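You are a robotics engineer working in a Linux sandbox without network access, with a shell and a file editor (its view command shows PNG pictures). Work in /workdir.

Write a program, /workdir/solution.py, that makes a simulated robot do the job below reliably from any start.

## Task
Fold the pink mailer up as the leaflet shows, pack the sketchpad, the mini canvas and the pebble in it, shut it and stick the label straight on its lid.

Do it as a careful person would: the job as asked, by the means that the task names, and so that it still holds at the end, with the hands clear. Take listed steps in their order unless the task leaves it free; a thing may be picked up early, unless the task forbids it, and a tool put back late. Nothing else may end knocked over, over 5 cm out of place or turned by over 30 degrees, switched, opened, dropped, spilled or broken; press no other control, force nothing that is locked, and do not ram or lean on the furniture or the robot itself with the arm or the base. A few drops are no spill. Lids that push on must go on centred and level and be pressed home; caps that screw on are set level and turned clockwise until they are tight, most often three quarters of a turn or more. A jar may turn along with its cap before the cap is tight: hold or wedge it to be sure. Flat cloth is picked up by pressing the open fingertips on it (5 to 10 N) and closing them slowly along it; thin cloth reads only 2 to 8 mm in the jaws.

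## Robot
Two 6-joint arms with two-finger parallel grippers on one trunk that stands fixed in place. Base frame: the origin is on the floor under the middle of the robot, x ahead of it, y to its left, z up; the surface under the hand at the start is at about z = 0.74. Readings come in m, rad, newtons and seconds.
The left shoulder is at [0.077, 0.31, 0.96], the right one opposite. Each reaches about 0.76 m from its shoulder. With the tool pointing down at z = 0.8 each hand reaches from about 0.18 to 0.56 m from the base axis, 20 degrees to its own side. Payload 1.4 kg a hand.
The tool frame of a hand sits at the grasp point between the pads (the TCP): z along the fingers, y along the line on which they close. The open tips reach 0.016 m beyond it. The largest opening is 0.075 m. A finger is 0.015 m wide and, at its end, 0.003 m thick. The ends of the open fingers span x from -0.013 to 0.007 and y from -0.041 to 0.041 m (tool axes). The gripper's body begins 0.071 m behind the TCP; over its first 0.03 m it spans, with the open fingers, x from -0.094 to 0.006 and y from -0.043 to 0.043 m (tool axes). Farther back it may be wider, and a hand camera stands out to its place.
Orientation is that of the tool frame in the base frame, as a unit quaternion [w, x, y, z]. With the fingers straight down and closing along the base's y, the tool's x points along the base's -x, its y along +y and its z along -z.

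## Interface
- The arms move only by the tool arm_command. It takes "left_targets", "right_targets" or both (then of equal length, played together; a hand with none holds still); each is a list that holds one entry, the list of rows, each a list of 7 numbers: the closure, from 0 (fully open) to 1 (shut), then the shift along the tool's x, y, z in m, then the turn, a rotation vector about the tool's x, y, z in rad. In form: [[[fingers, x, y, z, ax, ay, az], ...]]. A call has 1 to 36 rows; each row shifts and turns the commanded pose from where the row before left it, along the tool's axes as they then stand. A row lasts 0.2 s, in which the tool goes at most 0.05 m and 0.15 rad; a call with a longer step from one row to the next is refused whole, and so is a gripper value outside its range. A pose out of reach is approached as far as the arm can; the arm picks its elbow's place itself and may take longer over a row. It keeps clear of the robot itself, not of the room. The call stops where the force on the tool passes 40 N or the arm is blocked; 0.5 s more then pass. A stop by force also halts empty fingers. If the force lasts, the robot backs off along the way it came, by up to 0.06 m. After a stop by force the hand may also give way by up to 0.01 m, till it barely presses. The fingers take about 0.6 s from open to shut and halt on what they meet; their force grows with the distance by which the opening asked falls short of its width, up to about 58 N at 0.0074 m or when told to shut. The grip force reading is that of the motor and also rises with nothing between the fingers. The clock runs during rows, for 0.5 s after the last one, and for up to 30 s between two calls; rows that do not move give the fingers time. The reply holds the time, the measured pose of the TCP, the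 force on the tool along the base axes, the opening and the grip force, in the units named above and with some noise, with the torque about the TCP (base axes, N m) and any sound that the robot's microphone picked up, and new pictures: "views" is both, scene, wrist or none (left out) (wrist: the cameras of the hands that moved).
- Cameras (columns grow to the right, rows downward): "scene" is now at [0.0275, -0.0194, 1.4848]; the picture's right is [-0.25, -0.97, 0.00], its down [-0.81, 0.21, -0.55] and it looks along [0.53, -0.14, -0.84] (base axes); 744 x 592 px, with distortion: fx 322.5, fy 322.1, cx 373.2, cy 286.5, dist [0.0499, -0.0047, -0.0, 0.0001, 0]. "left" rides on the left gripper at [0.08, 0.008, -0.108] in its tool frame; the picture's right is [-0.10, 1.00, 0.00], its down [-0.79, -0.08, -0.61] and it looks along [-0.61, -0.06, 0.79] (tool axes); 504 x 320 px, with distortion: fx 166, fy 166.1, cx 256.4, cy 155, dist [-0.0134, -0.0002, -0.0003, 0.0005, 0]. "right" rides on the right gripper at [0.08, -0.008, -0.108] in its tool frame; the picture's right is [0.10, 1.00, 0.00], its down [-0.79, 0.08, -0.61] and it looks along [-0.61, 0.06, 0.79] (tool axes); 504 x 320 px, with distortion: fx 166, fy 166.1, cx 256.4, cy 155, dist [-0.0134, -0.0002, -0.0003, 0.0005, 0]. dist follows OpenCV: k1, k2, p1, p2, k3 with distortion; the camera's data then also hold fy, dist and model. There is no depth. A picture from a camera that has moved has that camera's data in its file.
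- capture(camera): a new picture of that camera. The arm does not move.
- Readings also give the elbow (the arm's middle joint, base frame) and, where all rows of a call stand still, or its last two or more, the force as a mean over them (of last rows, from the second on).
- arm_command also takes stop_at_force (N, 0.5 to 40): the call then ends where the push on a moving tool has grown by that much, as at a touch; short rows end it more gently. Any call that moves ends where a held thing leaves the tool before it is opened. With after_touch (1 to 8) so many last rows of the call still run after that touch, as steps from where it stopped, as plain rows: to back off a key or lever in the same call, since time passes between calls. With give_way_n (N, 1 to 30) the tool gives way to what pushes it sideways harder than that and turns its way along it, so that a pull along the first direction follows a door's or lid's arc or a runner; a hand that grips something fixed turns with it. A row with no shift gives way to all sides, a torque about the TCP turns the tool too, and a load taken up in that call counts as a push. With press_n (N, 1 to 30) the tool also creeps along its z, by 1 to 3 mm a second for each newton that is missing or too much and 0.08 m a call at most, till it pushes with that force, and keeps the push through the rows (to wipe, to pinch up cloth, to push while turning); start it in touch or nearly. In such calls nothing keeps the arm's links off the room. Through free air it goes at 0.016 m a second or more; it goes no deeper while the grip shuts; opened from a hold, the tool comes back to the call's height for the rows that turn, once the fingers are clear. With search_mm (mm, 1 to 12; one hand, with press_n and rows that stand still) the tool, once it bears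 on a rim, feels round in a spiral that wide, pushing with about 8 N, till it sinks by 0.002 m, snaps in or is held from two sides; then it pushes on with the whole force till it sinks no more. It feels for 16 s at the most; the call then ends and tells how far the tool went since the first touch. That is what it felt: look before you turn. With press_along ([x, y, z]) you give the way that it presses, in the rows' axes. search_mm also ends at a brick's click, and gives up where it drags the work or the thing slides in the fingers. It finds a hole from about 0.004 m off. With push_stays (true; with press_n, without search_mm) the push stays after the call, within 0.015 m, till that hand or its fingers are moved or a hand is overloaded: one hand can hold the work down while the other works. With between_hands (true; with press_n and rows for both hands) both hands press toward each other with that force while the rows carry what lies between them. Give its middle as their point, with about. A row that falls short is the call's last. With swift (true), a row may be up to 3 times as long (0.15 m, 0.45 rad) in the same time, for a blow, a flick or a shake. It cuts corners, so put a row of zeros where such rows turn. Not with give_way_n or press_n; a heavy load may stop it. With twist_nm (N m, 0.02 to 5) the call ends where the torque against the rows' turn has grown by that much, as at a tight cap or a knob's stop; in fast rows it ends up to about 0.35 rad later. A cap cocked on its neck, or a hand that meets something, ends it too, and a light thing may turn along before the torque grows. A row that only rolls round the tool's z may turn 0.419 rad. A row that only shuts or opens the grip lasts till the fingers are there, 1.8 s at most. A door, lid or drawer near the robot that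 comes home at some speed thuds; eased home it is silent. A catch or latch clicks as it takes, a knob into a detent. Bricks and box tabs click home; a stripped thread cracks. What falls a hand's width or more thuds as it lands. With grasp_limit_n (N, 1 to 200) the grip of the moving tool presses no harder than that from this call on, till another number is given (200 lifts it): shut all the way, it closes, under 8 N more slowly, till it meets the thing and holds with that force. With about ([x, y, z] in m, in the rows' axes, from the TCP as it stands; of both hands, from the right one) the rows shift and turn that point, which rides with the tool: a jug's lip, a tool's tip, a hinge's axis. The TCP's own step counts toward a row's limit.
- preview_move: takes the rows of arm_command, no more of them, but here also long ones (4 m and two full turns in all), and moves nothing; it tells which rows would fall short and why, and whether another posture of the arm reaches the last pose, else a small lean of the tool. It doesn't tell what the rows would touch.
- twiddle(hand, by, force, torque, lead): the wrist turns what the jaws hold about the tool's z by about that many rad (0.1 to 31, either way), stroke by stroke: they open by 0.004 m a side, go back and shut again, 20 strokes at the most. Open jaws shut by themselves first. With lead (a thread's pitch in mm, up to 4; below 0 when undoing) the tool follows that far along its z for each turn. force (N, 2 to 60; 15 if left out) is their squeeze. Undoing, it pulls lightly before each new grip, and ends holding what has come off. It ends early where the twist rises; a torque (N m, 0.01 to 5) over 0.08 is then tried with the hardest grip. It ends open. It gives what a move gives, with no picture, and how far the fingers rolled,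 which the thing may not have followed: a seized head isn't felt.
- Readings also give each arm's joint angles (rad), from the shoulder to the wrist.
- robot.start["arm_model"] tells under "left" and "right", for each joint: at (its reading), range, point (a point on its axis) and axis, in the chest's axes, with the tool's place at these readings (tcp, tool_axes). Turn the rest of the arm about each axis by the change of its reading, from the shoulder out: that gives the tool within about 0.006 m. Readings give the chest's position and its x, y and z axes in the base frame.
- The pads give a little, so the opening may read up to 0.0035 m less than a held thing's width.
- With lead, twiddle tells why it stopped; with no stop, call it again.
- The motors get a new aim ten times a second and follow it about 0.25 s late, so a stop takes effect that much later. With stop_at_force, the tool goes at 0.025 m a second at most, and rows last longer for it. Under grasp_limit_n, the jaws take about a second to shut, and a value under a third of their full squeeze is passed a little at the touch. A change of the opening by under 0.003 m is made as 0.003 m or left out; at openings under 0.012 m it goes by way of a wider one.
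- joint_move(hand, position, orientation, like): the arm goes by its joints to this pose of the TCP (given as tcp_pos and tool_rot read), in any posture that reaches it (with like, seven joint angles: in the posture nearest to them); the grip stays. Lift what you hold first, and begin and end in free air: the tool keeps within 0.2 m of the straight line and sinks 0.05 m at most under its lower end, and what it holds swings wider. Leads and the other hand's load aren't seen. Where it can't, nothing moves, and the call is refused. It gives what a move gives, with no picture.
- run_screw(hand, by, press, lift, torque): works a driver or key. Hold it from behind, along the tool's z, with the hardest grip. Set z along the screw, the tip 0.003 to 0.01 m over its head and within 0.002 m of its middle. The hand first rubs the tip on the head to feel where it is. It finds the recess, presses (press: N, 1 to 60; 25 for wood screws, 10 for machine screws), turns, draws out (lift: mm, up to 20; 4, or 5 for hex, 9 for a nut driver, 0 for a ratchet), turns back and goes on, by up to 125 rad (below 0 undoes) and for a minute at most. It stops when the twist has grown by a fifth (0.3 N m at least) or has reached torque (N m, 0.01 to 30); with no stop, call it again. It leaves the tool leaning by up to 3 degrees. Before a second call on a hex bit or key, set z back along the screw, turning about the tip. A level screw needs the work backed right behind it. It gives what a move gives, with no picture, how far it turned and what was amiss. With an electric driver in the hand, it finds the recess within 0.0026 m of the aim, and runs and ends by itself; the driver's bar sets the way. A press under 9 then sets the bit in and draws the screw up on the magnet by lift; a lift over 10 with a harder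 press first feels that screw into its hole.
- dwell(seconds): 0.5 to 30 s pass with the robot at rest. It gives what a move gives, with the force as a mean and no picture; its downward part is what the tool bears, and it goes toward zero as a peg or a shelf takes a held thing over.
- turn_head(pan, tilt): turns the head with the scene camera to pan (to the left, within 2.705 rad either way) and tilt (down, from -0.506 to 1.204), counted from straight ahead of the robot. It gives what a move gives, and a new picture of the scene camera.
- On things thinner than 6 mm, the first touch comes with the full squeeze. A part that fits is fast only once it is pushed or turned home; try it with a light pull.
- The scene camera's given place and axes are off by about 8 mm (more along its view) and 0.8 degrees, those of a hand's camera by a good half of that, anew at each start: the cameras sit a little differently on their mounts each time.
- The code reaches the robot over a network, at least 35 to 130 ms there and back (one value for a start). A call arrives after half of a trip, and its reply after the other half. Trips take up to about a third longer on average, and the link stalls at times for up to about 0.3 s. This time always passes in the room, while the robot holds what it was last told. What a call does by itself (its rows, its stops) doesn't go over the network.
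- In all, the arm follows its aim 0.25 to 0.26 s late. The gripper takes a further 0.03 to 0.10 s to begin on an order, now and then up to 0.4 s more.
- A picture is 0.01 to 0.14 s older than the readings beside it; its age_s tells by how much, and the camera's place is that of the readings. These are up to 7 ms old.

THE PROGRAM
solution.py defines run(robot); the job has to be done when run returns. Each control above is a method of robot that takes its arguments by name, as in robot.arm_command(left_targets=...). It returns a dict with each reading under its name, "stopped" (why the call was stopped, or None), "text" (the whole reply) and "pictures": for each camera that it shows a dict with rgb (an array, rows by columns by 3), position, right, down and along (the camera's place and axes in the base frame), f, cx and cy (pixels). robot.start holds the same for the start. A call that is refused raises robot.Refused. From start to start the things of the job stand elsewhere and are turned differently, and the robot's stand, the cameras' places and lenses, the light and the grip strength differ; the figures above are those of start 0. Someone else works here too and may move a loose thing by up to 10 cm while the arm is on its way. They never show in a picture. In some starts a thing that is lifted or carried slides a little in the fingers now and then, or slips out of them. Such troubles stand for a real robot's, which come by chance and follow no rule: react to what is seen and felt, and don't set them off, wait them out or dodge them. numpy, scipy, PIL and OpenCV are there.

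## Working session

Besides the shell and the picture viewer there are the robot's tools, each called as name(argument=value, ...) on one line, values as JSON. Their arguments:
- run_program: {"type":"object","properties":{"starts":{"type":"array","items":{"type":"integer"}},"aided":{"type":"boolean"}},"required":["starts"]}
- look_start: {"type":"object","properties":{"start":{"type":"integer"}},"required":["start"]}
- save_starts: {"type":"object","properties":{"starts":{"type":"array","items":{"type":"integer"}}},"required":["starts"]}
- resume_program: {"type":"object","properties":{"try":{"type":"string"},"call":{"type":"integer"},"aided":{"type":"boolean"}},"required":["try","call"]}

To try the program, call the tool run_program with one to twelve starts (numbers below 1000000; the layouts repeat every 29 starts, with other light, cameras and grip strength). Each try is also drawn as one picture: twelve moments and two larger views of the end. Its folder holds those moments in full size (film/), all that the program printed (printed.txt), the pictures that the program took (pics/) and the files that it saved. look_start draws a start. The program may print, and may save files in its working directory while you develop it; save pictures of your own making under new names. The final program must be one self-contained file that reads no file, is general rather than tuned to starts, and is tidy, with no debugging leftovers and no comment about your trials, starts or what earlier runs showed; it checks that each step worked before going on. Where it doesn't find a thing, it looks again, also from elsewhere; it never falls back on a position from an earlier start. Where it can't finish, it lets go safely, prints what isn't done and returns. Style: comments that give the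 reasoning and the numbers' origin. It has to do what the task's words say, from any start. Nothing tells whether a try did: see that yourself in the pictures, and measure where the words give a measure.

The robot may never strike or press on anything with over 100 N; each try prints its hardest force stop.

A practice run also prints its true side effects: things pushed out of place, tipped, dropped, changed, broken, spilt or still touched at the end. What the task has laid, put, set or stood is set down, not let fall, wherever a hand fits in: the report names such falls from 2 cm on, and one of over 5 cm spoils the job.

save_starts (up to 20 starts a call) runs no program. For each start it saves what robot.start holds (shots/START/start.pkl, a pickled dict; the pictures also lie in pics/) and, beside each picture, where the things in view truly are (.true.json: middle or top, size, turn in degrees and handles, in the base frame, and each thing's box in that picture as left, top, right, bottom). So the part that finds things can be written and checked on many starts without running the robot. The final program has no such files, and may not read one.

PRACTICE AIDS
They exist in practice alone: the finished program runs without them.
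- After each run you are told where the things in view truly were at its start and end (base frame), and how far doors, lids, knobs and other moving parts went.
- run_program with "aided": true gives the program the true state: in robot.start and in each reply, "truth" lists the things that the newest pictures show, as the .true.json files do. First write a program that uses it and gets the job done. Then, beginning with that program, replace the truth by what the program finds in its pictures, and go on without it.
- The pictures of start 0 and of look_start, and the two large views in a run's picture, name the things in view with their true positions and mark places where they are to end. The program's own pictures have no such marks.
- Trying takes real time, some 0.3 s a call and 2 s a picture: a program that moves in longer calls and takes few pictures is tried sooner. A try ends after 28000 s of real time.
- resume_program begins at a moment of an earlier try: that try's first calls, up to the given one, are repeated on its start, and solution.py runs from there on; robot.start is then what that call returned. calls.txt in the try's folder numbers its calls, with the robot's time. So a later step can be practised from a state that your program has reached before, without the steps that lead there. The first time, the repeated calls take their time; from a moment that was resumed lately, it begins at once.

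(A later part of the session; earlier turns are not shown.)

```bash
cd /workdir && cat src/model.py src/sight.py
```

```text
# -------------------------------------------------------------------------------------------------------- the mailer

TABLE = .74
CARD = .003
WALL = {-1: 'front', 1: 'back'}


def ear(t, s):
    return WALL[t] + ' ear', s


def panels():
    """The flat blank in mm, as measured in close pictures of it.

    name: (parent, a point of the crease, the way the panel extends from it, its cut edges as chains of points)
    The base has an angle too: the lid's weight rocks it up about its back crease when the back wall is part way up.
    """
    def mirrored(chain):
        return [(-x, y) for x, y in chain[::-1]]

    def corners(*points):
        return [[p] for p in points]

    front = [(90, -122)] + [(10 * cos(a), -122 + 10 * sin(a)) for a in (0, 30, 60)]
    tuck = [(77.5, 236.6)] + [(57.5 + 20 * cos(a), 275 + 20 * sin(a)) for a in (0, 22.5, 45, 67.5, 90)]
    blank = {'base': (None, (0, 59), (0, -1), corners((93.1, -59), (93.1, 59), (-93.1, 59), (-93.1, -59))),
             'front': ('base', (0, -59), (0, -1), [[(90, -59)], front + [(0, -112)] + mirrored(front), [(-90, -59)]]),
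             'back': ('base', (0, 59), (0, 1), corners((90, 59), (90, 121.5), (-90, 121.5), (-90, 59))),
             'lid': ('back', (0, 121.5), (0, 1), corners((82, 121.5), (82, 236.6), (-82, 236.6), (-82, 121.5))),
             'tuck': ('lid', (0, 236.6), (0, 1), [tuck + mirrored(tuck)])}
    back_ear = [(90, 61), (145.7, 61), (145.7, 104), (122, 120), (90, 120)]
    wing = [(82, 125), (100, 133), (117, 146), (130, 160), (137, 174), (137, 212), (82, 230)]
    for s in (-1, 1):
        for name, parent, x, chains in [
                ('front ear', 'front', 90, [[(x, -y) for x, y in back_ear]]),
                ('back ear', 'back', 90, [back_ear]),
                ('outer', 'base', 93.1, [[(93.1, -60.5), (156.3, -60.5)], [(156.3, 60.5), (93.1, 60.5)]]),
                ('top', ('outer', s), 156.3, corners((156.3, -60.5), (163.1, -56), (163.1, 56), (156.3, 60.5))),
                ('inner', ('top', s), 163.1, [[(163.1, -56), (225.2, -54), (225.2, 54), (163.1, 56)]]),
                ('wing', 'lid', 82, [wing])]:
            blank[name, s] = parent, (s * x, 0), (s, 0), [[(s * px, py) for px, py in chain] for chain in chains]
    return blank


PANELS = panels()
NAMES = list(PANELS)
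OUTLINES = [np.vstack(chains) / 1000 for *_, chains in PANELS.values()]
SLOTS = [[(s * x, t * y) for x, y in ((85, 20), (85, 44), (88.5, 44), (88.5, 20), (85, 20))]
         for s in (-1, 1) for t in (-1, 1)]


def inside(points, outline):
    """Which of the points lie within the polygon (by counting crossings)."""
    a, b = outline, np.roll(outline, 1, axis=0)
    x, y = points[:, :1], points[:, 1:2]
    passes = (a[:, 1] > y) != (b[:, 1] > y)
    return (passes & (x < a[:, 0] + (y - a[:, 1]) * (b[:, 0] - a[:, 0]) / (b[:, 1] - a[:, 1] + 1e-12))).sum(1) % 2 == 1


def around(outline, step):
    """Points along a polygon, at most a step apart."""
    return np.vstack([np.linspace(a, b, 1 + int(length(b - a) / step), endpoint=False)
                      for a, b in zip(outline, np.roll(outline, -1, axis=0))])


def spread_over(outline, step):
    """Points on a polygon's rim and within it, with z = 0."""
    lines = [np.arange(low + step, high - step / 2, step) for low, high in zip(outline.min(axis=0), outline.max(axis=0))]
    grid = np.dstack(np.meshgrid(*lines)).reshape(-1, 2)
    return np.pad(np.vstack([around(outline, step), grid[inside(grid, outline)]]), ((0, 0), (0, 1)))


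def rectangle(width, depth):
    return np.array([(1, 1), (-1, 1), (-1, -1), (1, -1)]) * [width / 2, depth / 2]


SURFACES = [spread_over(outline, .018) for outline in OUTLINES]


def panel_poses(angles):
    """The pose of each panel's middle plane in the mailer's frame, for the creases' angles in the order of NAMES."""
    poses = {}
    for (name, (parent, point, outward, _)), angle in zip(PANELS.items(), angles):
        R = rot(math.radians(angle) * np.array([outward[1], -outward[0], 0.]))
        p = np.array([*point, 0]) / 1000
        poses[name] = poses.get(parent, pose(p=[0, 0, CARD / 2])) @ pose(R, p - R @ p)
    return np.array(list(poses.values()))


def card_points(angles):
    return np.vstack([apply(T, points) for T, points in zip(panel_poses(angles), SURFACES)])


def on_table(x, y, yaw):
    return pose(spin(yaw), [x, y, TABLE])


def place_of(T):
    return np.array([T[0, 3], T[1, 3], heading_of(T)])


def rest_after(bend):
    """Where a crease springs back to: it is elastic up to 23 degrees and keeps two thirds of what goes beyond."""
    return max(0, .68 * (bend - 23))


class Mailer:
    """What is known of the mailer: its place (x, y, heading of its X) and the angles of its creases."""

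    def __init__(self, place):
        self.place, self.angle, self.locked = np.array(place, float), dict.fromkeys(NAMES, 0.), ()
        self.loose, self.guesses = {}, [{}]

    @property
    def frame(self):
        return on_table(*self.place)

    def bend(self, angles):
        self.angle = {**self.angle, **angles}

    def expect(self, loose, *guesses):
        """Notes which angles the coming move puts in doubt, and how it may leave them: as it should, or otherwise."""
        self.loose, self.guesses = loose, [*guesses, {name: self.angle[name] for name in loose}]

    def points(self, frame=None):
        return apply(self.frame if frame is None else frame, card_points(tuple(self.angle.values())))


# ---------------------------------------------------------------------------------------------------------- pictures

PINK, GREEN = .07, -.045         # limits of View.hue, which is about 0.13 on the card and -0.09 on the table


class View:
    """A picture with its camera."""

    def __init__(self, picture):
        self.pose = pose(axes(picture['along'], picture['right']), picture['position'])
        self.focal = np.array([picture['f'], picture.get('fy', picture['f'])])
        self.centre = np.array([picture['cx'], picture['cy']])
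        self.distortion = picture.get('dist', (0, 0))
        self.rgb = cv2.GaussianBlur(np.asarray(picture['rgb'], np.float32), (0, 0), .8)
        self.grey = self.rgb.mean(axis=2)
        self.magenta = self.rgb[..., 0] + self.rgb[..., 2] - 2 * self.rgb[..., 1]
        self.hue = self.magenta / (3 * self.grey + 20)

    def stretch(self, p):
        r = (p * p).sum(axis=-1, keepdims=True)
        return 1 + self.distortion[0] * r + self.distortion[1] * r * r

    def pixels(self, points):
        """Where points, given in the camera's frame, show in the picture."""
        p = np.clip(points[..., :2] / np.maximum(points[..., 2:], .01), -2.5, 2.5)
        return self.centre + self.focal * p * self.stretch(p)

    def rays(self, uv):
        p = seen = (np.asarray(uv, float) - self.centre) / self.focal
        for _ in range(5):
            p = seen / self.stretch(p)
        return np.concatenate([p, np.ones_like(p[..., :1])], axis=-1)

    @staticmethod
    def sample(image, uv):
        uv = uv.astype(np.float32)
        return cv2.remap(image, uv[..., 0], uv[..., 1], cv2.INTER_LINEAR, borderMode=cv2.BORDER_REPLICATE)

    def holds(self, uv):
        return ((uv > 3) & (uv < np.array(self.grey.shape[::-1]) - 4)).all(axis=-1)

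    def chart(self, frame, half, cell):
        """A square grid about the origin of the frame's XY plane, and where its points show in the picture."""
        grid = square_grid(half, cell)
        return grid, self.pixels(apply(inv(self.pose) @ frame, np.pad(grid, ((0, 0), (0, 0), (0, 1)))))


def square_grid(half, cell):
    line = cell * np.arange(-round(half / cell), round(half / cell) + 1)
    return np.dstack(np.meshgrid(line, line))


# ------------------------------------------------------------------------------------ laying the model on a picture

def edge_samples(step=.004):
    """Points along all cut edges: their panel, their place on the flat blank and the normal that leaves the card."""
    panel, place, normal = [], [], []
    for i, name in enumerate(NAMES):
        slot = name == 'base'
        for chain in SLOTS if slot else PANELS[name][3]:
            chain = np.array(chain) / 1000
            for a, b in zip(chain, chain[1:]):
                n = unit([b[1] - a[1], a[0] - b[0]])
                if inside(((a + b) / 2 + .001 * n)[None], chain if slot else OUTLINES[i])[0] != slot:
                    n = -n
                for p in np.linspace(a, b, round(length(b - a) / step - .2) + 2)[1:-1]:
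                    panel.append(i)
                    place.append([*p, 0])
                    normal.append([*n, 0])
    return np.array(panel), np.array(place), np.array(normal)


EDGE_PANEL, EDGE_PLACE, EDGE_NORMAL = edge_samples()

Fit = collections.namedtuple('Fit', 'change doubt hits misses')


def each(poses, points):
    return np.einsum('nij,nj->ni', poses[:, :3, :3], points) + poses[:, :3, 3]


def normals(along):
    """Unit vectors square to these directions in a picture."""
    return along[:, ::-1] * [1, -1] / (np.linalg.norm(along, axis=1, keepdims=True) + 1e-9)


def first_hit(poses, rays):
    """How far along each ray from the camera the nearest panel lies (poses in the camera's frame)."""
    depth = np.full(len(rays), np.inf)
    for T, outline in zip(poses, OUTLINES):
        t = T[:3, 3] @ T[:3, 2] / (rays @ T[:3, 2] + 1e-12)
        P = (t[:, None] * rays - T[:3, 3]) @ T[:3, :2]
        hit = (t > .02) & (t < depth) & (P >= outline.min(axis=0)).all(axis=1) & (P <= outline.max(axis=0)).all(axis=1)
        hit[hit] = inside(P[hit], outline)
        depth[hit] = t[hit]
    return depth


def edges_in_view(view, poses):
    """The samples that should show as a border of pink: their indices, places on the near face and normals in the picture.

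    Pink ends where the table lies behind an edge and, less surely, at a slot and where the card's brown cut side shows.
    Also returns which samples are of the first kind.
    """
    T = poses[EDGE_PANEL]
    sight = each(T, EDGE_PLACE)
    facing = -(T[:, :3, 2] * sight).sum(axis=1) / np.linalg.norm(sight, axis=1)
    place = EDGE_PLACE + np.sign(facing)[:, None] * [0, 0, CARD / 2]
    P = each(T, place)
    uv = view.pixels(P)
    along = view.pixels(each(T, place + .001 * np.cross(EDGE_NORMAL, UP))) - uv
    across = view.pixels(each(T, place + .001 * EDGE_NORMAL)) - uv
    normal = normals(along)
    normal *= np.sign((normal * across).sum(axis=1, keepdims=True))
    free = first_hit(poses, P / P[:, 2:]) > P[:, 2] - .002
    outline = np.isinf(first_hit(poses, view.rays(uv + 2 * normal)))
    cut_shows = ((view.pixels(each(T, 2 * EDGE_PLACE - place)) - uv) * normal).sum(axis=1) > 1.2
    for s in (-1, 1):
        # An inner wall that is home fills the slots beside it.
        foot = apply(inv(poses[0]) @ poses[NAMES.index(('inner', s))], [s * .2252, 0, 0])
        free &= ~((EDGE_PANEL == 0) & (abs(EDGE_PLACE[:, 0] - foot[0]) < .015) & (foot[2] < .015))
    keep = np.flatnonzero((P[:, 2] > .04) & view.holds(uv) & free & (outline | cut_shows | (EDGE_PANEL == 0)) & (abs(facing) > .08))
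    return keep, place[keep], normal[keep], outline[keep]


def borders(view, uv, normal, reach):
    """How far along each normal (px) the nearest place lies where pink ends; nan if there is none within reach."""
    offsets = np.arange(-reach - 2, reach + 2.5, .5)
    line = uv[:, None] + offsets[:, None] * normal[:, None]
    magenta, hue = view.sample(view.magenta, line), view.sample(view.hue, line)
    fall = magenta[:, 2:-6] - magenta[:, 6:-2]
    before, after = hue[:, :-8], np.minimum(hue[:, 6:-2], hue[:, 8:])
    peak = np.zeros_like(fall, bool)
    peak[:, 1:-1] = (fall[:, 1:-1] >= fall[:, :-2]) & (fall[:, 1:-1] > fall[:, 2:])
    good = peak & (before > PINK) & (after < .62 * before) & (fall > 8) & view.holds(line[:, 4:-4])
    best = np.where(good, abs(offsets[4:-4]), np.inf).argmin(axis=1).clip(1, fall.shape[1] - 2)
    rows = np.arange(len(uv))
    a, b, c = (fall[rows, best + k] for k in (-1, 0, 1))
    return np.where(good[rows, best], offsets[4 + best] + .25 * (a - c) / np.minimum(a - 2 * b + c, -1e-6), np.nan)


def align(view, poses_for, sigma):
    """Finds the changes, of spread sigma, that lay the model's edges on the picture's, from coarse to fine.

    poses_for(changes) gives the panels' poses in the camera's frame.
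    """
    x, count = np.zeros(len(sigma)), len(sigma)
    for reach in (28, 28, 20, 14, 9, 6, 4, 3):
        keep, place, normal, outline = edges_in_view(view, poses_for(x))
        if len(keep) < 20:
            return Fit(x, np.diag(sigma ** 2), 0, 0)

        def image(x):
            return view.pixels(each(poses_for(x)[EDGE_PANEL[keep]], place))

        uv = image(x)
        gap = borders(view, uv, normal, reach)
        seen = np.isfinite(gap)
        J = np.column_stack([100 * ((image(x + .01 * d) - uv) * normal).sum(axis=1) for d in np.diag(sigma)])[seen]
        step, scale = np.zeros(count), reach / 2
        for _ in range(6):
            weight = 1 / (1 + ((gap[seen] - J @ step) / scale) ** 2) ** 2 / (4 * scale ** 2 + 1)
            H = J.T @ (weight[:, None] * J) + np.eye(count)
            step = np.linalg.solve(H, J.T @ (weight * gap[seen]) - x / sigma)
            scale = max(.8 * scale, .7)
        x = x + step * sigma
    hits = np.zeros(len(keep), bool)
    hits[seen] = abs(gap[seen] - J @ step) < 1.3
    # Where neither pink nor the green table lies on the card's side of an edge, an arm hides it.
    hue = view.sample(view.hue, (image(x) - 1.5 * normal)[None])[0]
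    misses = (~hits & ((hue > PINK) | (hue < GREEN))) * np.where(outline, 1, .3)
    INFO[hits.sum(), misses.sum()] = image(x), hits, misses  #dev
    return Fit(x, np.linalg.inv(H) * np.outer(sigma, sigma), hits.sum(), misses.sum())


def cover(view, poses):
    """Pink pixels less green ones within the model's silhouette."""
    mask = np.zeros(view.hue.shape, np.uint8)
    for T, outline in zip(poses, OUTLINES):
        ring = view.pixels(around(outline, .02) @ T[:3, :2].T + T[:3, 3])
        cv2.fillPoly(mask, [np.round(4 * ring).astype(np.int32)], 1, shift=2)
    hue = view.hue[mask > 0]
    return (hue > PINK).sum() - (hue < GREEN).sum()


def snap(view, picture, image, outward, spread, reaches, lead=(0, 0)):
    """Finds the changes, of that spread, that lay an outline where a picture's value falls most steeply.

    image(changes) gives the outline's pixels. The search goes along their normals, at first from `lead` beside them.
    Also returns the share of the outline that has found an edge.
    """
    x, lead = np.zeros(len(spread)), np.asarray(lead)
    for reach in reaches:
        uv, offsets = image(x), np.arange(-reach, reach + .05, .1)
        line = (uv + lead)[:, None] + offsets[:, None] * outward[:, None]
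        fall = view.sample(picture, line - .7 * outward[:, None]) - view.sample(picture, line + .7 * outward[:, None])
        gap = offsets[fall.argmax(axis=1)]
        weight = (fall.max(axis=1) > 6) * view.holds(uv) / (1 + (2.5 * gap / reach) ** 2) ** 2
        J = np.column_stack([100 * ((image(x + .01 * d) - uv) * outward).sum(axis=1) for d in np.diag(spread)])
        x = x + spread * np.linalg.solve(J.T @ (weight[:, None] * J) + np.eye(len(x)), J.T @ (weight * (gap + outward @ lead)) - x / spread)
        lead = np.zeros(2)
    return x, (weight > .5).mean()


# A finger's last 20 mm as its camera sees it: x, distance from the pad's plane, z (mm), and the samples on each stretch.
FINGER = np.array([(-20, .7, -1), (-4, .3, 14.5), (6.5, .25, 16), (6.5, 3.1, 16), (6.5, 6.8, -4)]) / 1000
FINGER_SAMPLES = (8, 5, 3, 10)


def mount_error(view, tool, opening):
    """The shift of a camera on its hand that lays the fingers' outline on its picture; None if that doesn't show well."""
    place, along = [], []
    for side in (-1, 1):
        points = FINGER * [1, side, 1] + [0, side * opening / 2, 0]
        for a, b, count in zip(points, points[1:], FINGER_SAMPLES):
            place += [a + u * (b - a) for u in (np.arange(count) + .5) / count]
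            along += [side * unit(b - a)] * count
    place, along, to_camera = np.array(place), np.array(along), inv(view.pose) @ tool

    def image(shift):
        return view.pixels(apply(to_camera, place - shift))

    normal = normals(image(-.001 * along) - image(0))
    # A coarse search over shifts of the picture comes first, since the mount may be off by more than a fingertip's width.
    light, shifts = np.log(view.grey + 10), square_grid(10, .5).reshape(-1, 2)
    uv = image(0) + shifts[:, None]
    coarse = shifts[np.minimum(view.sample(light, uv + normal) - view.sample(light, uv - normal), .3).sum(axis=1).argmax()]
    shift, share = snap(view, -view.grey, image, normal, np.full(3, .016), [2.5] * 4, coarse)
    return shift if share > .9 else None


def take_picture(G, arm, towards=None):
    """A view from a hand, or (arm None) from the head turned towards a place, with the camera where it really is.

    Also returns the pose of what carries the camera, and the camera's mount on that.
    """
    if arm is None:
        x, y = towards[:2]
        tilt = min(1.15, math.atan2(1.48 - TABLE, math.hypot(x, y)))
        view = View(G.call('turn_head', pan=math.atan2(y, x), tilt=tilt)['pictures']['scene'])
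        carrier, mount = view.pose @ G.head_error, np.eye(4)
    else:
        view = View(G.call('capture', camera=arm.side)['pictures'][arm.side])
        read = view.pose @ inv(arm.mount)
        if arm.opening > .03 and len(arm.mount_errors) < 5 and not arm.load:
            error = mount_error(view, read, arm.opening)
            arm.mount_errors += [] if error is None else [error]
        carrier = read @ inv(linkage(arm.s, arm.q).tool) @ arm.tcp
        mount = pose(p=np.median(arm.mount_errors or [np.zeros(3)], axis=0)) @ arm.mount
    view.pose = carrier @ mount
    return view, carrier, mount


def fit_mailer(box, view, carrier, mount, root, loose, guesses):
    """Fits the carrier's error and the mailer's place (together root times the first nine changes), and the angles.

    loose gives the spread of the angles that are in doubt. Of the guesses for them, the one that fits best wins.
    """
    sigma = np.r_[np.ones(9), [loose.get(name, .1 if name == 'base' else 1.5) for name in NAMES]]
    results = []
    for guess in guesses:
        angles = np.array([guess.get(name, box.angle[name]) for name in NAMES], float)
        folded = functools.lru_cache(maxsize=4)(lambda change: panel_poses(angles + change))

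        def poses_for(x):
            change = root @ x[:9]
            return inv(carrier @ nudge(change) @ mount) @ on_table(*box.place + change[6:]) @ folded(tuple(x[9:]))

        fit = align(view, poses_for, sigma)
        score = fit.hits - fit.misses + cover(view, poses_for(fit.change)) / 15
        results.append((score, fit, angles + fit.change[9:]))
    return max(results, key=lambda result: result[0])[1:]


# What the pictures keep up to date, by its spread at the start: for each arm the joints' offsets and what these leave
# unexplained at the hand, the head camera's error, and the mailer's place. The hand's part wanders between pictures.
DOUBT = np.array(([.02] * 3 + [.04] * 3 + [.003] * 3 + [.012] * 3) * 2 + [.008] * 3 + [.015] * 3 + [.02, .02, 5])
WANDER = np.array([.001] * 3 + [.004] * 3)


def sight(G, arm, slide=.004, loose=None, guesses=({},), picture=None):
    """One step of a Kalman filter: a picture of the mailer corrects the robot's errors, the place and the angles.

    slide is how far the mailer may have moved since the last one. Returns whether the model could be laid on it.
    """
    if G.rehearsing:
        return True
    if FAKE: return True  #dev
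    view, carrier, mount = picture or take_picture(G, arm, G.box.place)
    J, noise = np.zeros((9, len(DOUBT))), np.zeros(len(DOUBT))
    J[6:, 30:], noise[30:] = np.eye(3), (slide, slide, 400 * slide)
    if arm:
        k = 12 * G.arms.index(arm)
        J[:6, k:k + 6] = np.kron(np.eye(2), carrier[:3, :3].T) @ jacobian(linkage(arm.s, arm.q + arm.offsets), carrier[:3, 3])
        J[:6, k + 6:k + 12], noise[k + 6:k + 12] = np.eye(6), WANDER
    else:
        J[:6, 24:30] = np.eye(6)
    G.doubt = G.doubt + np.diag(noise ** 2)
    best = None
    for widen in (0, 4):
        doubt = G.doubt + np.diag((widen * noise) ** 2)
        root = np.linalg.cholesky(J @ doubt @ J.T)
        fit, angles = fit_mailer(G.box, view, carrier, mount, root, loose or {}, guesses)
        if best is None or fit.hits - fit.misses > best[0].hits - best[0].misses + 10:
            best = fit, angles, doubt, root
        if fit.hits > 4 * fit.misses:
            break
    fit, angles, doubt, root = best
    good = fit.hits > max(50, 2 * fit.misses)
    if good:
        gain = doubt @ J.T @ np.linalg.inv(root.T)
        change = gain @ fit.change[:9]
        G.doubt = doubt - gain @ (np.eye(9) - fit.doubt[:9, :9]) @ gain.T
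        G.left.correct(change[:12])
        G.right.correct(change[12:24])
        G.head_error = G.head_error @ nudge(change[24:30])
        G.box.place = G.box.place + change[30:]
        G.box.bend(dict(zip(NAMES, angles)))
    trace_look(G, arm, view, fit, loose or {}, good, root @ fit.change[:9])  #dev
    return good


def look(G, arm, slide=.004, loose=None, guesses=({},)):
    if not sight(G, arm, slide, loose, guesses):
        raise Trouble('the mailer is not as it was thought to be')


def check(G, arm, slide=.004):
    """Looks how the last move has left the creases; a rehearsal takes it that they are as they should be."""
    box = G.box
    box.bend(box.guesses[0])
    look(G, arm, slide, box.loose, box.guesses)
    box.expect({})
```

```bash
cd /workdir && cat src/fold.py src/main.py
```

```text
# ------------------------------------------------------------------------------------------- creasing the flat blank
#
# Every crease springs back, so each flap is first bent well past the angle at which it is needed. Flat card offers
# nothing to grip: a hand stands astride the crease, one fingertip pressing the panel beside it and the other on the
# table beyond the flap, closes till it holds the flap by its edge, and rolls over the first fingertip.

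EAR_LENGTH, INNER_LENGTH = .0557, .062


def astride(G, s, X, Y, pitch):
    """Makes waypoints for a hand astride the crease at (s X, Y): the inner fingertip u beyond it, the hand leaning inwards.

    The push acts at the inner fingertip, or with share 0 between the two.
    """
    def W(u, lean, gap, up=0, force=0, share=1, **pace):
        # A leaning finger touches with a corner, which lifts the middle of its end.
        Z = CARD + .003 * sin(max(lean, 0)) + .008 * abs(sin(pitch)) * cos(lean) + up
        w = way(G.box.frame, [s * (X + u), Y, Z], FRONT, (-s * lean, pitch), (-s, 0, 0), gap, push=downward(force), **pace)
        across = np.array([0, (share - 1) * w.at[1], 0])
        w.tip, w.at = w.tip @ pose(p=across), w.at + across
        return w

    G.need(G.desk.margin(apply(G.box.frame, [s * (X + .07), Y, 0])), .008, .025, "the table's edge")
    return W


def unhand(G, arm, W, lean):
    G.move(arm, W(-.004, lean - 5, OPEN, force=10), W(-.004, 15, OPEN, force=4), W(-.009, 0, OPEN, .008))


def first_stroke(G, arm, W, size, lean):
    """Lifts a flat flap. The jaws close by position, since friction at the pressed tips would stall a light grip."""
    u = (size - OPEN) / 2 - .001
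    G.move(arm, W(u, -4, OPEN, .015), W(u, -4, OPEN, speed=.04), W(u, -4, OPEN, force=16, share=0),
           W(-.004, -4, size + .004, force=18, share=.4, grip=size - .001, speed=.03, wait=2), squeeze=HARD)
    G.move(arm, W(-.003, -3, size + .002, force=20, grip=0, wait=2), squeeze=10)
    held = size if G.rehearsing else arm.opening
    G.move(arm, W(-.003, 8, held, force=20, grip=0, turn=.25), W(-.003, lean, held - .004, force=15, grip=0, turn=.5))
    unhand(G, arm, W, lean)


def lift_flap(G, arm, s, pitch):
    """Bends an inner side wall up a little, so that a finger can get under the side flap later."""
    # Between ears that stand, the gripper's body only fits if the fingers are near the front.
    W = astride(G, s, .1631, -.035 * (max(G.box.angle[ear(t, s)] for t in WALL) > 30), pitch)
    G.jump(arm, W(-.007, 0, OPEN, .075, wait=1))
    look(G, arm, loose={('inner', s): 3})
    G.box.expect({('inner', s): 6}, {('inner', s): 18})
    first_stroke(G, arm, W, INNER_LENGTH, 47)
    G.move(arm, W(-.009, 0, OPEN, .075, wait=1))
    check(G, arm, .006)


def raise_ear(G, arm, s, t, pitch):
    """Strokes an ear up till it slides between the pads, and then presses it down on its wall.

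    Only that leaves it upright. An ear that leans out would come down on the side flap and press its set out.
    """
    name, W = ear(t, s), astride(G, s, .09, t * .085, pitch)

    def over(angle, force, share):
        # The inner fingertip stays on the wall beyond the ear's end, while the outer one pushes the ear 40 mm up.
        u, Z = polar(.04, angle) + polar(.002, angle - 90) + (.059, -CARD / 2)
        return W(-.059, math.degrees(math.atan2(Z, u)), math.hypot(u, Z), force=force, share=share, speed=.08, turn=.45)

    G.jump(arm, W(-.009, 0, OPEN, .075, wait=1))
    look(G, arm, loose={name: 5})
    start = G.box.angle[name]
    G.box.expect({name: 8}, {name: 88}, {name: 70}, {name: 45}, {name: 25})
    if start < 10:
        first_stroke(G, arm, W, EAR_LENGTH, 58)
    elif start < 62:
        G.move(arm, W(-.009, 0, OPEN, .012))
    for stroke in range(0 if start >= 62 else 1 if G.rehearsing else 4):
        G.move(arm, W(-.009, 0, OPEN, speed=.04), W(-.009, 0, OPEN, force=20),
               W(-.009, 0, .008 if stroke else .056, force=20, grip=0, speed=.03, wait=3), squeeze=9)
        held = .045 if G.rehearsing else arm.opening
        G.move(arm, W(-.009, 0, held, force=20, grip=0), W(-.006 if held > .02 else -.01, 58, max(CARD, held - .006), force=16, grip=0, turn=.55))
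        by_its_faces = arm.opening < .01
        unhand(G, arm, W, 58)
        if by_its_faces:
            break
    G.move(arm, W(-.045, 0, OPEN, .012), W(-.059, 8, OPEN, .008), W(-.059, 8, OPEN, speed=.04), W(-.059, 14, OPEN, force=12),
           *[over(angle, 14 + 5 * u, .5 * u) for u, angle in zip(np.linspace(0, 1, 6), np.linspace(92, 170, 6))], squeeze=HARD)
    G.say('flat', arm)  #dev
    G.move(arm, over(150, 12, .2), over(120, 10, 0), W(-.059, 22, OPEN, force=6), W(-.059, 12, OPEN), W(-.048, 0, OPEN, .02),
           W(-.045, 0, OPEN, .075, wait=1))
    check(G, arm, .008)


def flat_jobs(box):
    """What is left to do on the flat blank: (step, its arguments after the arm), the side flaps first."""
    if max(box.angle['front'], box.angle['back']) > 12:
        return []
    flaps = [(lift_flap, (s,)) for s in (1, -1) if box.angle['inner', s] < 11 and not hooked(box, s)]
    return flaps + [(raise_ear, (s, t)) for s in (1, -1) for t in (1, -1) if box.angle[ear(t, s)] < 79]


def flat_job(G, step, where):
    G.do(step, [(arm, *where, pitch) for arm in G.arms[::-1] for pitch in PITCHES])


def crease_blank(G):
    """Does one of these jobs: where the blank lies, if there is room for it, or else after moving the blank."""
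    jobs = flat_jobs(G.box)
    for job in jobs:
        if G.ease_of(flat_job, *job, floor=.6):
            return flat_job(G, *job)
    if max(G.box.angle[ear(t, s)] for t in WALL for s in WALL) > 55:
        return arrange(G, (.41, -.22, -90), lambda G: flat_job(G, *jobs[0]))
    G.do(flat_job, [job for job in jobs if job[0] is raise_ear])


# ------------------------------------------------------------------------------------------------------ the side flaps

def creased(box, s):
    return box.angle['top', s] + box.angle['inner', s] > 42


def hooked(box, s):
    return box.angle['outer', s] > 32 or creased(box, s)


def on_outer(outer, r=.0632, off=0):
    """The point r up an outer wall that is raised by so many degrees, and off it outwards, in the terms of at_side."""
    return [0, CARD / 2] + r * np.array([-cos(outer), sin(outer)]) - off * np.array([sin(outer), cos(outer)])


def hold_base(G, arm, X, Y, lean):
    def W(up, **pace):
        return way(G.box.frame, [X, Y, .004 + up], FRONT, lean, gap=0, **pace)

    G.jump(arm, W(.09))
    G.move(arm, W(.015 + .09 * sin(G.box.angle['base'])), W(0, speed=.04), W(0, push=downward(16)))
    G.box.bend({'base': 0})
    arm.let_go = lambda: G.move(arm, W(.005), W(.09))


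def hook_flap(G, arm, s, pitch):
    """Gets a finger under the side flap's lifted edge and swings the flap up past upright; it then rests at 44 degrees."""
    def W(u, Z, lean, **pace):
        return way(G.box.frame, [s * (.0931 + u), 0, Z + .008 * abs(sin(pitch))], FRONT, (s * lean, pitch), (s, 0, 0), .035, **pace)

    G.jump(arm, W(.15, .075, 40, wait=1))
    look(G, arm, loose={('inner', s): 4, ('outer', s): 3})
    G.box.expect({('outer', s): 7, ('inner', s): 4}, {('outer', s): 43}, {('outer', s): 22})
    arc = [W(*polar(.108, a) + (0, CARD / 2), 40 - a / 8, push=(-2 * s * sin(a), 0, 2 * cos(a)), speed=.1) for a in range(12, 109, 12)]
    G.move(arm, W(.15, .015, 40), W(.145, .008, 40, speed=.05), W(.11, .008, 40, speed=.06), *arc,
           W(.02, .115, 25, speed=.1), W(.06, .13, 30), W(.11, .14, 35, wait=1))
    check(G, arm)


def crease_top(G, arm, s, pitch, lean):
    """Breaks the crease at the top of an outer wall. It is the stiffer of the two there and would stay straight in the roll.

    The jaws slide down over the inner wall and grip right up to that crease, so that a turn of the hand bends it alone.
    """
    W = at_side(G.box, s, -.03, pitch)

    def V(outer, slope, gap, out=0, force=0, **pace):
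        middle, across = on_outer(outer) + out * np.array([-cos(slope), sin(slope)]), polar(gap / 2, 90 - slope)
        return W(middle + across, middle - across, force, share=.5, **pace)

    outer = G.box.angle['outer', s]
    G.jump(arm, V(outer, outer + 12, .045, .09, wait=1))
    look(G, arm, loose={('outer', s): 4, ('inner', s): 4})
    outer = G.box.angle['outer', s]
    G.box.expect({('outer', s): 8, ('top', s): 6, ('inner', s): 6}, {('outer', s): 20, ('top', s): 48, ('inner', s): 16},
                 {('outer', s): 10, ('top', s): 5, ('inner', s): 30})
    G.move(arm, V(outer, outer + 10, .045, .04), V(outer, outer + 8, .036, .012, speed=.08, wait=1))
    G.move(arm, G.trimmed(arm, V(outer, outer + 6, .036, -.001, speed=.04)))
    G.clasp(arm, 0, 30)
    G.move(arm, *[V(outer + u * (12 - outer), outer + 6 + u * (84 + lean - outer), CARD, -.001 * (1 - u), 5 * u, grip=0, turn=.5)
                  for u in (.25, .5, .75, 1)])
    G.say('bend', arm)  #dev
    G.move(arm, V(24, 108, CARD, force=3, grip=0), V(24, 92, CARD, grip=0, turn=.5), V(24, 92, .035), V(24, 80, .04, .1, wait=1),
           squeeze=HARD)
    check(G, arm, .008)


def hook_left(G):
    G.do(hold_base, [(G.right, X, 0, (lean, pitch)) for X, lean in ((.04, 15), (.065, 30)) for pitch in PITCHES[:4]])
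    G.do(hook_flap, [(G.left, -1, pitch) for pitch in PITCHES])
    G.release(G.right)


def crease_side(G, s, arms):
    G.do(crease_top, [(arm, s, pitch, lean) for arm in arms for lean in (32, 26) for pitch in (-8, -15, -22, -30)])


# ------------------------------------------------------------------------------------------- the front and back walls

def raise_wall(G, arm, s, t, first, last, keep):
    """Bends a wall up by its ear in strokes, in each of which the hand's pitch goes from first to last.

    With keep, the hand stays on the ear with the wall upright; else the wall is left resting at about 35 degrees.
    """
    box, name, W = G.box, WALL[t], functools.partial(on_ear, G.box, s, t)
    loose = {name: 6, ear(t, s): 6}

    def V(angle, *height_and_jaws, **pace):
        return W(angle, first - t * (angle - start), *height_and_jaws, **pace)

    G.jump(arm, W(box.angle[name], -5, .06, True, wait=1))
    look(G, arm, loose=loose)
    G.move(arm, W(box.angle[name], first / 2, .035, True))
    for stroke in range(5):
        start = box.angle[name]
        bend = min(98, start + abs(last - first))
        # The card lags the hand by some 4 degrees, and the lid's weight takes 4 from where the back wall rests.
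        rest = max(start, rest_after(bend - 4) - 4 * (t > 0))
        box.expect(loose, {name: rest})
        G.move(arm, V(start, 0, True, speed=.08), V(start, wait=1))
        confirm_grip(G, arm, 'the ear')
        final = keep and bend > 88
        if final:
            # The other hand has kept the blank from rocking between the strokes, and has to be gone before this one.
            G.release(G.other(arm))
            G.park(G.other(arm))
        G.move(arm, *[V(a, push=downward(6), turn=.5) for a in np.linspace(start, bend, 5)[1:]])
        G.say('stroke', arm)  #dev
        if final:
            G.need(bend, 85, 96, 'the strokes are too short')
            box.bend({name: bend - 6})
            arm.let_go = lambda: G.move(arm, V(bend - 4), V(bend - 4, 0, True), V(bend - 4, .05, True), W(90, -25, .1, True))
            return
        G.move(arm, *[V(a, push=downward(3)) for a in np.linspace(bend, rest + 2, 3)[1:]], V(rest), V(rest, 0, True))
        box.bend({name: rest})
        if not keep and (rest > 33 or stroke == 3):
            G.need(rest, 22, 33, 'the strokes are too short')
            G.move(arm, V(rest, .03, True), W(rest, -5, .06, True, wait=1))
            return check(G, arm, .006)
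        sight(G, arm, loose=loose)
    raise Trouble('the back wall does not come upright')


def hold_ear(G, arm, s, pitch):
    """Takes the upright back wall over by its other ear."""
    def W(wall, *height_and_jaws, **pace):
        return on_ear(G.box, s, 1, wall, pitch + 90 - wall, *height_and_jaws, **pace)

    G.jump(arm, W(90, .07, True, wait=1))
    # An ear that leans out may have pressed the side flap down.
    look(G, arm, loose={'front': 3, 'back': 4, ear(1, s): 5, ('outer', s): 5, 'lid': 3}, guesses=[{}, {('outer', s): 5}])
    wall = G.box.angle['back']
    G.move(arm, W(wall, .03, True), W(wall, 0, True, speed=.08), W(wall, wait=1))
    confirm_grip(G, arm, 'the ear')
    G.move(arm, W(93, push=downward(12)))
    G.box.bend({'back': 89})
    arm.let_go = lambda: G.move(arm, W(91), W(91, 0, True), W(91, .09, True))


def capture(G, arm, s, tilt):
    """Holds both walls upright with one hand, its fingertips on the top edges of the two ears of one side.

    One fingertip presses on the front ear's edge towards the wall's crease, so that it doesn't slip, and drags the front
    wall up; then the other one lands on the back ear.
    """
    box = G.box

    def edge(t, wall):
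        out = .024 * cos(box.angle[ear(t, s)]) * np.interp(wall, (70, 92), (1, .4))
        return np.r_[s * (.0905 + out), on_wall(t, wall, .024, .061)]

    def W(a, b, wall=92, **pace):
        # The hand leans away from the other one at first, but not at the end, where its wrist would ride up on the lid.
        return pair(box.frame, a, b, (s, 0, 0), (s * np.interp(wall, (45, 80), (12, tilt)), 0), **pace)

    def V(wall, off=0, force=0, up=0, **pace):
        # The fingertip is 21 degrees ahead of the wall, as seen from the crease.
        radial, onward = np.r_[0, polar(1, 159 - wall)], np.r_[0, polar(1, 69 - wall)]
        p = edge(-1, wall) + off * radial + up * UP
        return W(p, p + np.r_[0, polar(gap, 6)], wall, push=.08 * max(0, wall - start) * onward - force * radial, **pace)

    gap, start = length(edge(1, 92) - edge(-1, 92)), box.angle['front']
    G.jump(arm, V(start, .012, up=.03, wait=1))
    look(G, arm, loose={'front': 4, 'back': 3, ear(-1, s): 4, ear(1, s): 4})
    start = box.angle['front']
    G.move(arm, V(start, .012), V(start, speed=.04), V(start, force=4, speed=.03), V(start + 15, force=7, speed=.05),
           *[V(wall, force=8, speed=.06) for wall in np.linspace(start + 15, 92, 4)[1:]])
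    G.say('one', arm)  #dev
    # A finger that has missed the edge sinks by as much as it was to push.
    if not G.rehearsing and arm.lag[2] < -.006 and not FAKE:
        raise Trouble('the finger has slipped off the front ear')
    a, b = edge(-1, 92), edge(1, 92)
    G.move(arm, W(a, b, share=.2, push=(0, 2, -14), turn=.3), W(a, b, share=.5, push=downward(20), grip=gap - .005))
    box.bend({'front': 90, 'back': 90})
    arm.let_go = lambda: withdraw(G, arm, OPEN, .08)


def roll_side(G, arm, s, pitch, lean):
    """Raises an outer wall, rolls the inner one over the ears, and presses on the ridge till the tabs click."""
    box, W = G.box, at_side(G.box, s, -.015, pitch)
    flap = ('outer', s), ('top', s), ('inner', s)

    def inner_tip(p, gap, lean, *push, **pace):
        return W(p, p - polar(gap, lean), *push, **pace)

    def outer_tip(q, gap, lean, *push, **pace):
        return W(q + polar(gap, lean), q, *push, **pace)

    def under(outer, off=0, force=0, **pace):
        # While the wall is flatter than the fingers, their side lifts its upper edge; later their tips push on its face.
        tilt = np.interp(outer, (30, 100), (lean, 25))
        normal, reach = min(tilt, 90 - outer), np.interp(outer, (40, 80), (.024, .014))
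        inwards, Z = on_outer(outer) + polar(reach, normal - 90) - polar(np.interp(outer, (40, 60), (.008, .004)) + off, normal)
        return inner_tip((inwards, max(Z, .006)), .001, tilt, force, outer - 90, grip=0, **pace)

    def ridge(Z, *push, **pace):
        return outer_tip((.005, Z), .002, 8, *push, share=.5, grip=0, **pace)

    G.jump(arm, inner_tip((-.08, .085), .04, lean - 6, wait=1))
    look(G, arm, loose={'front': 4, 'back': 4, flap[0]: 6, flap[1]: 4, flap[2]: 4})
    if min(box.angle['front'], box.angle['back']) < 80:
        raise Trouble('the walls have fallen back')
    box.expect(dict.fromkeys(flap, 8), dict.fromkeys(flap, 90), dict(zip(flap, (45, 55, 45))), dict(zip(flap, (45, 50, 15))))
    # The shut fingers lift the outer wall from below and bend it past upright, so that it comes to rest half up.
    start = min(box.angle[flap[0]], 45)
    G.move(arm, inner_tip((-.078, .045), .001, lean), under(start, .014, speed=.08), under(start, .004, speed=.04),
           *[under(outer, force=3, speed=.08) for outer in np.linspace(start, 102, 6)[1:]],
           under(70), under(45, .002), inner_tip((-.06, .05), .001, lean), inner_tip((-.045, .072), .04, lean - 2, wait=1))
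    G.say('rest', arm)  #dev
    # One finger now pushes the outer wall up and the other one the inner wall over; the hand turns upright and goes down.
    G.move(arm, outer_tip(on_outer(50, .056, .006), .04, lean - 2, 2, 20, speed=.08), outer_tip(on_outer(70, .052, .002), .04, 38, 4, 10, speed=.08),
           outer_tip(on_outer(90, .05, .0015), .036, 35, 5, 20, speed=.08), outer_tip(on_outer(90, .044, .002), .036, 14, 4, 60, speed=.08),
           outer_tip(on_outer(90, .03, .002), .036, 0, 3, 90, speed=.08), outer_tip(on_outer(90, .016, .002), .036, 0, speed=.08),
           W([.0083, .016], [-.0015, .016], share=.8, grip=0, wait=3))
    G.say('shut', arm)  #dev
    G.move(arm, W([.016, .016], [-.004, .016], share=.5, wait=1), W([.016, .082], [-.004, .082], share=.5), ridge(.082, wait=1),
           ridge(.069, speed=.03), ridge(.068, 20, wait=2), ridge(.069), ridge(.09), outer_tip((-.025, .115), .04, 10, share=.5, wait=1))
    check(G, arm)
    if G.rehearsing or 'click' in G.heard or FAKE:
        box.locked = (*box.locked, s)
        box.bend(dict.fromkeys((*flap, ear(-1, s), ear(1, s), 'front', 'back'), 90))


def raise_front(G):
    G.do(raise_wall, [(G.right, 1, -1, first, last, False) for first, last in ((-35, 25), (-30, 25), (-25, 25), (-20, 25), (-25, 18))])


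def lock_left(G):
    """The walls only stay up once a side is locked, so the right hand keeps them up while the left one rolls its side."""
    left, right = G.arms
    G.do(hold_base, [(left, -.015, -.025, (-12, pitch)) for pitch in (-27, -33)])
    G.do(raise_wall, [(right, 1, 1, first, last, True) for first, last in ((25, -42), (25, -34), (18, -42), (32, -28))])
    G.do(hold_ear, [(left, -1, pitch) for pitch in (-33, -38, -43, -27)])
    G.do(capture, [(right, 1, tilt) for tilt in (3, 6)])
    for _ in range(2):
        G.do(roll_side, [(left, -1, pitch, lean) for lean in (44, 36) for pitch in (-25, -19, -31)])
        if -1 in G.box.locked:
            return G.release(right)
    raise Trouble('the left side has not clicked')


def lock_right(G):
    if not hooked(G.box, 1):
        G.do(hook_flap, [(G.right, 1, pitch) for pitch in (-16, -8, -24, 0)])
    if hooked(G.box, 1) and not creased(G.box, 1):
        crease_side(G, 1, [G.right])
    if creased(G.box, 1):
        G.do(roll_side, [(G.right, 1, pitch, lean) for lean in (44, 36) for pitch in (-22, -30, -15)])


# ----------------------------------------------------------------------------------------------------------- the job

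def next_step(G):
    """The first thing that the state of the job still calls for: (what it is, how often it may be tried, the step).

    The places wished for are those at which both arms reach that step best.
    """
    box = G.box
    if -1 not in box.locked:
        if flat_jobs(box):
            return 'creasing the blank', 16, crease_blank
        if not hooked(box, -1):
            return 'raising the left flap', 4, lambda G: arrange(G, (.42, -.15, -85), hook_left)
        if not creased(box, -1):
            return 'creasing the left flap', 4, lambda G: arrange(G, (.42, -.15, -90), lambda G: crease_side(G, -1, G.arms))
        if box.angle['front'] < 28:
            return 'raising the front wall', 5, lambda G: arrange(G, (.425, -.14, -80), raise_front)
        return 'locking the left side', 5, lambda G: arrange(G, (.4, -.12, -130), lock_left)
    if 1 not in box.locked:
        return 'locking the right side', 6, lambda G: with_holder(G, -1, (.42, -.15, -90), lock_right, (-25, -32))
    for name in GOODS:
        if name in G.desk.things:
            return 'packing the ' + name, 8, lambda G: pack_goods(G, name)
    if box.angle['lid'] < 80:
        if box.angle['tuck'] < 30:
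            return 'folding the tuck flap', 4, lambda G: with_holder(G, 1, (.44, -.18, -80), tuck_in)
        for s, wish in ((-1, (.375, -.08, -90)), (1, (.385, -.1, -103))):
            if box.angle['wing', s] < 85:
                return 'folding the wings', 8, lambda G: with_holder(G, -s, wish, lambda G: wing_in(G, s))
        return 'shutting the lid', 4, shut_for_label
    if 'label' in G.desk.things:
        return 'laying the label', 4, lambda G: label_box(G, label_grips(G))
    if not G.labelled:
        return 'pressing the label on', 3, press_label
    return None


def let_go(G):
    """Takes both hands off whatever they hold or touch."""
    for arm in G.arms:
        try:
            if arm.load and holds_goods(G, arm):
                arm.rebase(0)
                G.move(arm, way_to(pose(p=.05 * UP) @ arm.tcp, 0))
                arm.put_back()
            elif arm.let_go:
                G.release(arm)
            elif apply(arm.tcp, TIP)[2] < TABLE + .17:
                arm.rebase(arm.grip)
                withdraw(G, arm, min(OPEN, arm.opening + .02), .05)
        except Trouble as trouble:
            print('  letting go:', trouble)
        arm.load = 0
    G.desk.heed()


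def regroup(G):
    """After trouble: lets go, and finds out anew where the mailer is and how it has been left."""
    let_go(G)
    box = G.box
    if not box.locked and box.angle['front'] > 12:
        # Walls that no hand holds any more have fallen back, and the blank may have rocked onto its lid.
        front = min(box.angle['front'], 42)
        box.expect({**dict.fromkeys(NAMES[5:], 5), **box.loose, 'front': 8, 'back': 8, 'base': 5},
                   *[{**guess, 'front': front, 'back': back, 'base': base}
                     for back, base in ((40, 0), (35, 35), (20, 20), (0, 0)) for guess in box.guesses])
    box.bend(box.guesses[0])
    find_mailer(G, 60)
    x, y, _ = box.place
    G.do(overview, [(G.right, x - dx, y - dy, lean) for dy in (.12, .2) for dx in (.05, .1) for lean in (-20, 0)])
    check(G, G.right)


def run(robot):
    G, tries, lost = Rig(robot), collections.Counter(), survey
    G, tries, lost = begin(G, tries, lost)  #dev
    while True:
        what, allowed, step = ('looking round', 12, lost) if lost else next_step(G) or (None, 0, None)
        G.mark(what, tries, lost)  #dev
        if step is None:
            for arm in G.arms:
                G.park(arm)
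            return print('done')
        tries[what] += 1
        if tries[what] > allowed:
            let_go(G)
            return print('not done: stuck at', what)
        G.heard = ''
        try:
            step(G)
            lost = None
        except Trouble as trouble:
            print(f'{what}: {trouble}')
            lost = lost or regroup
```

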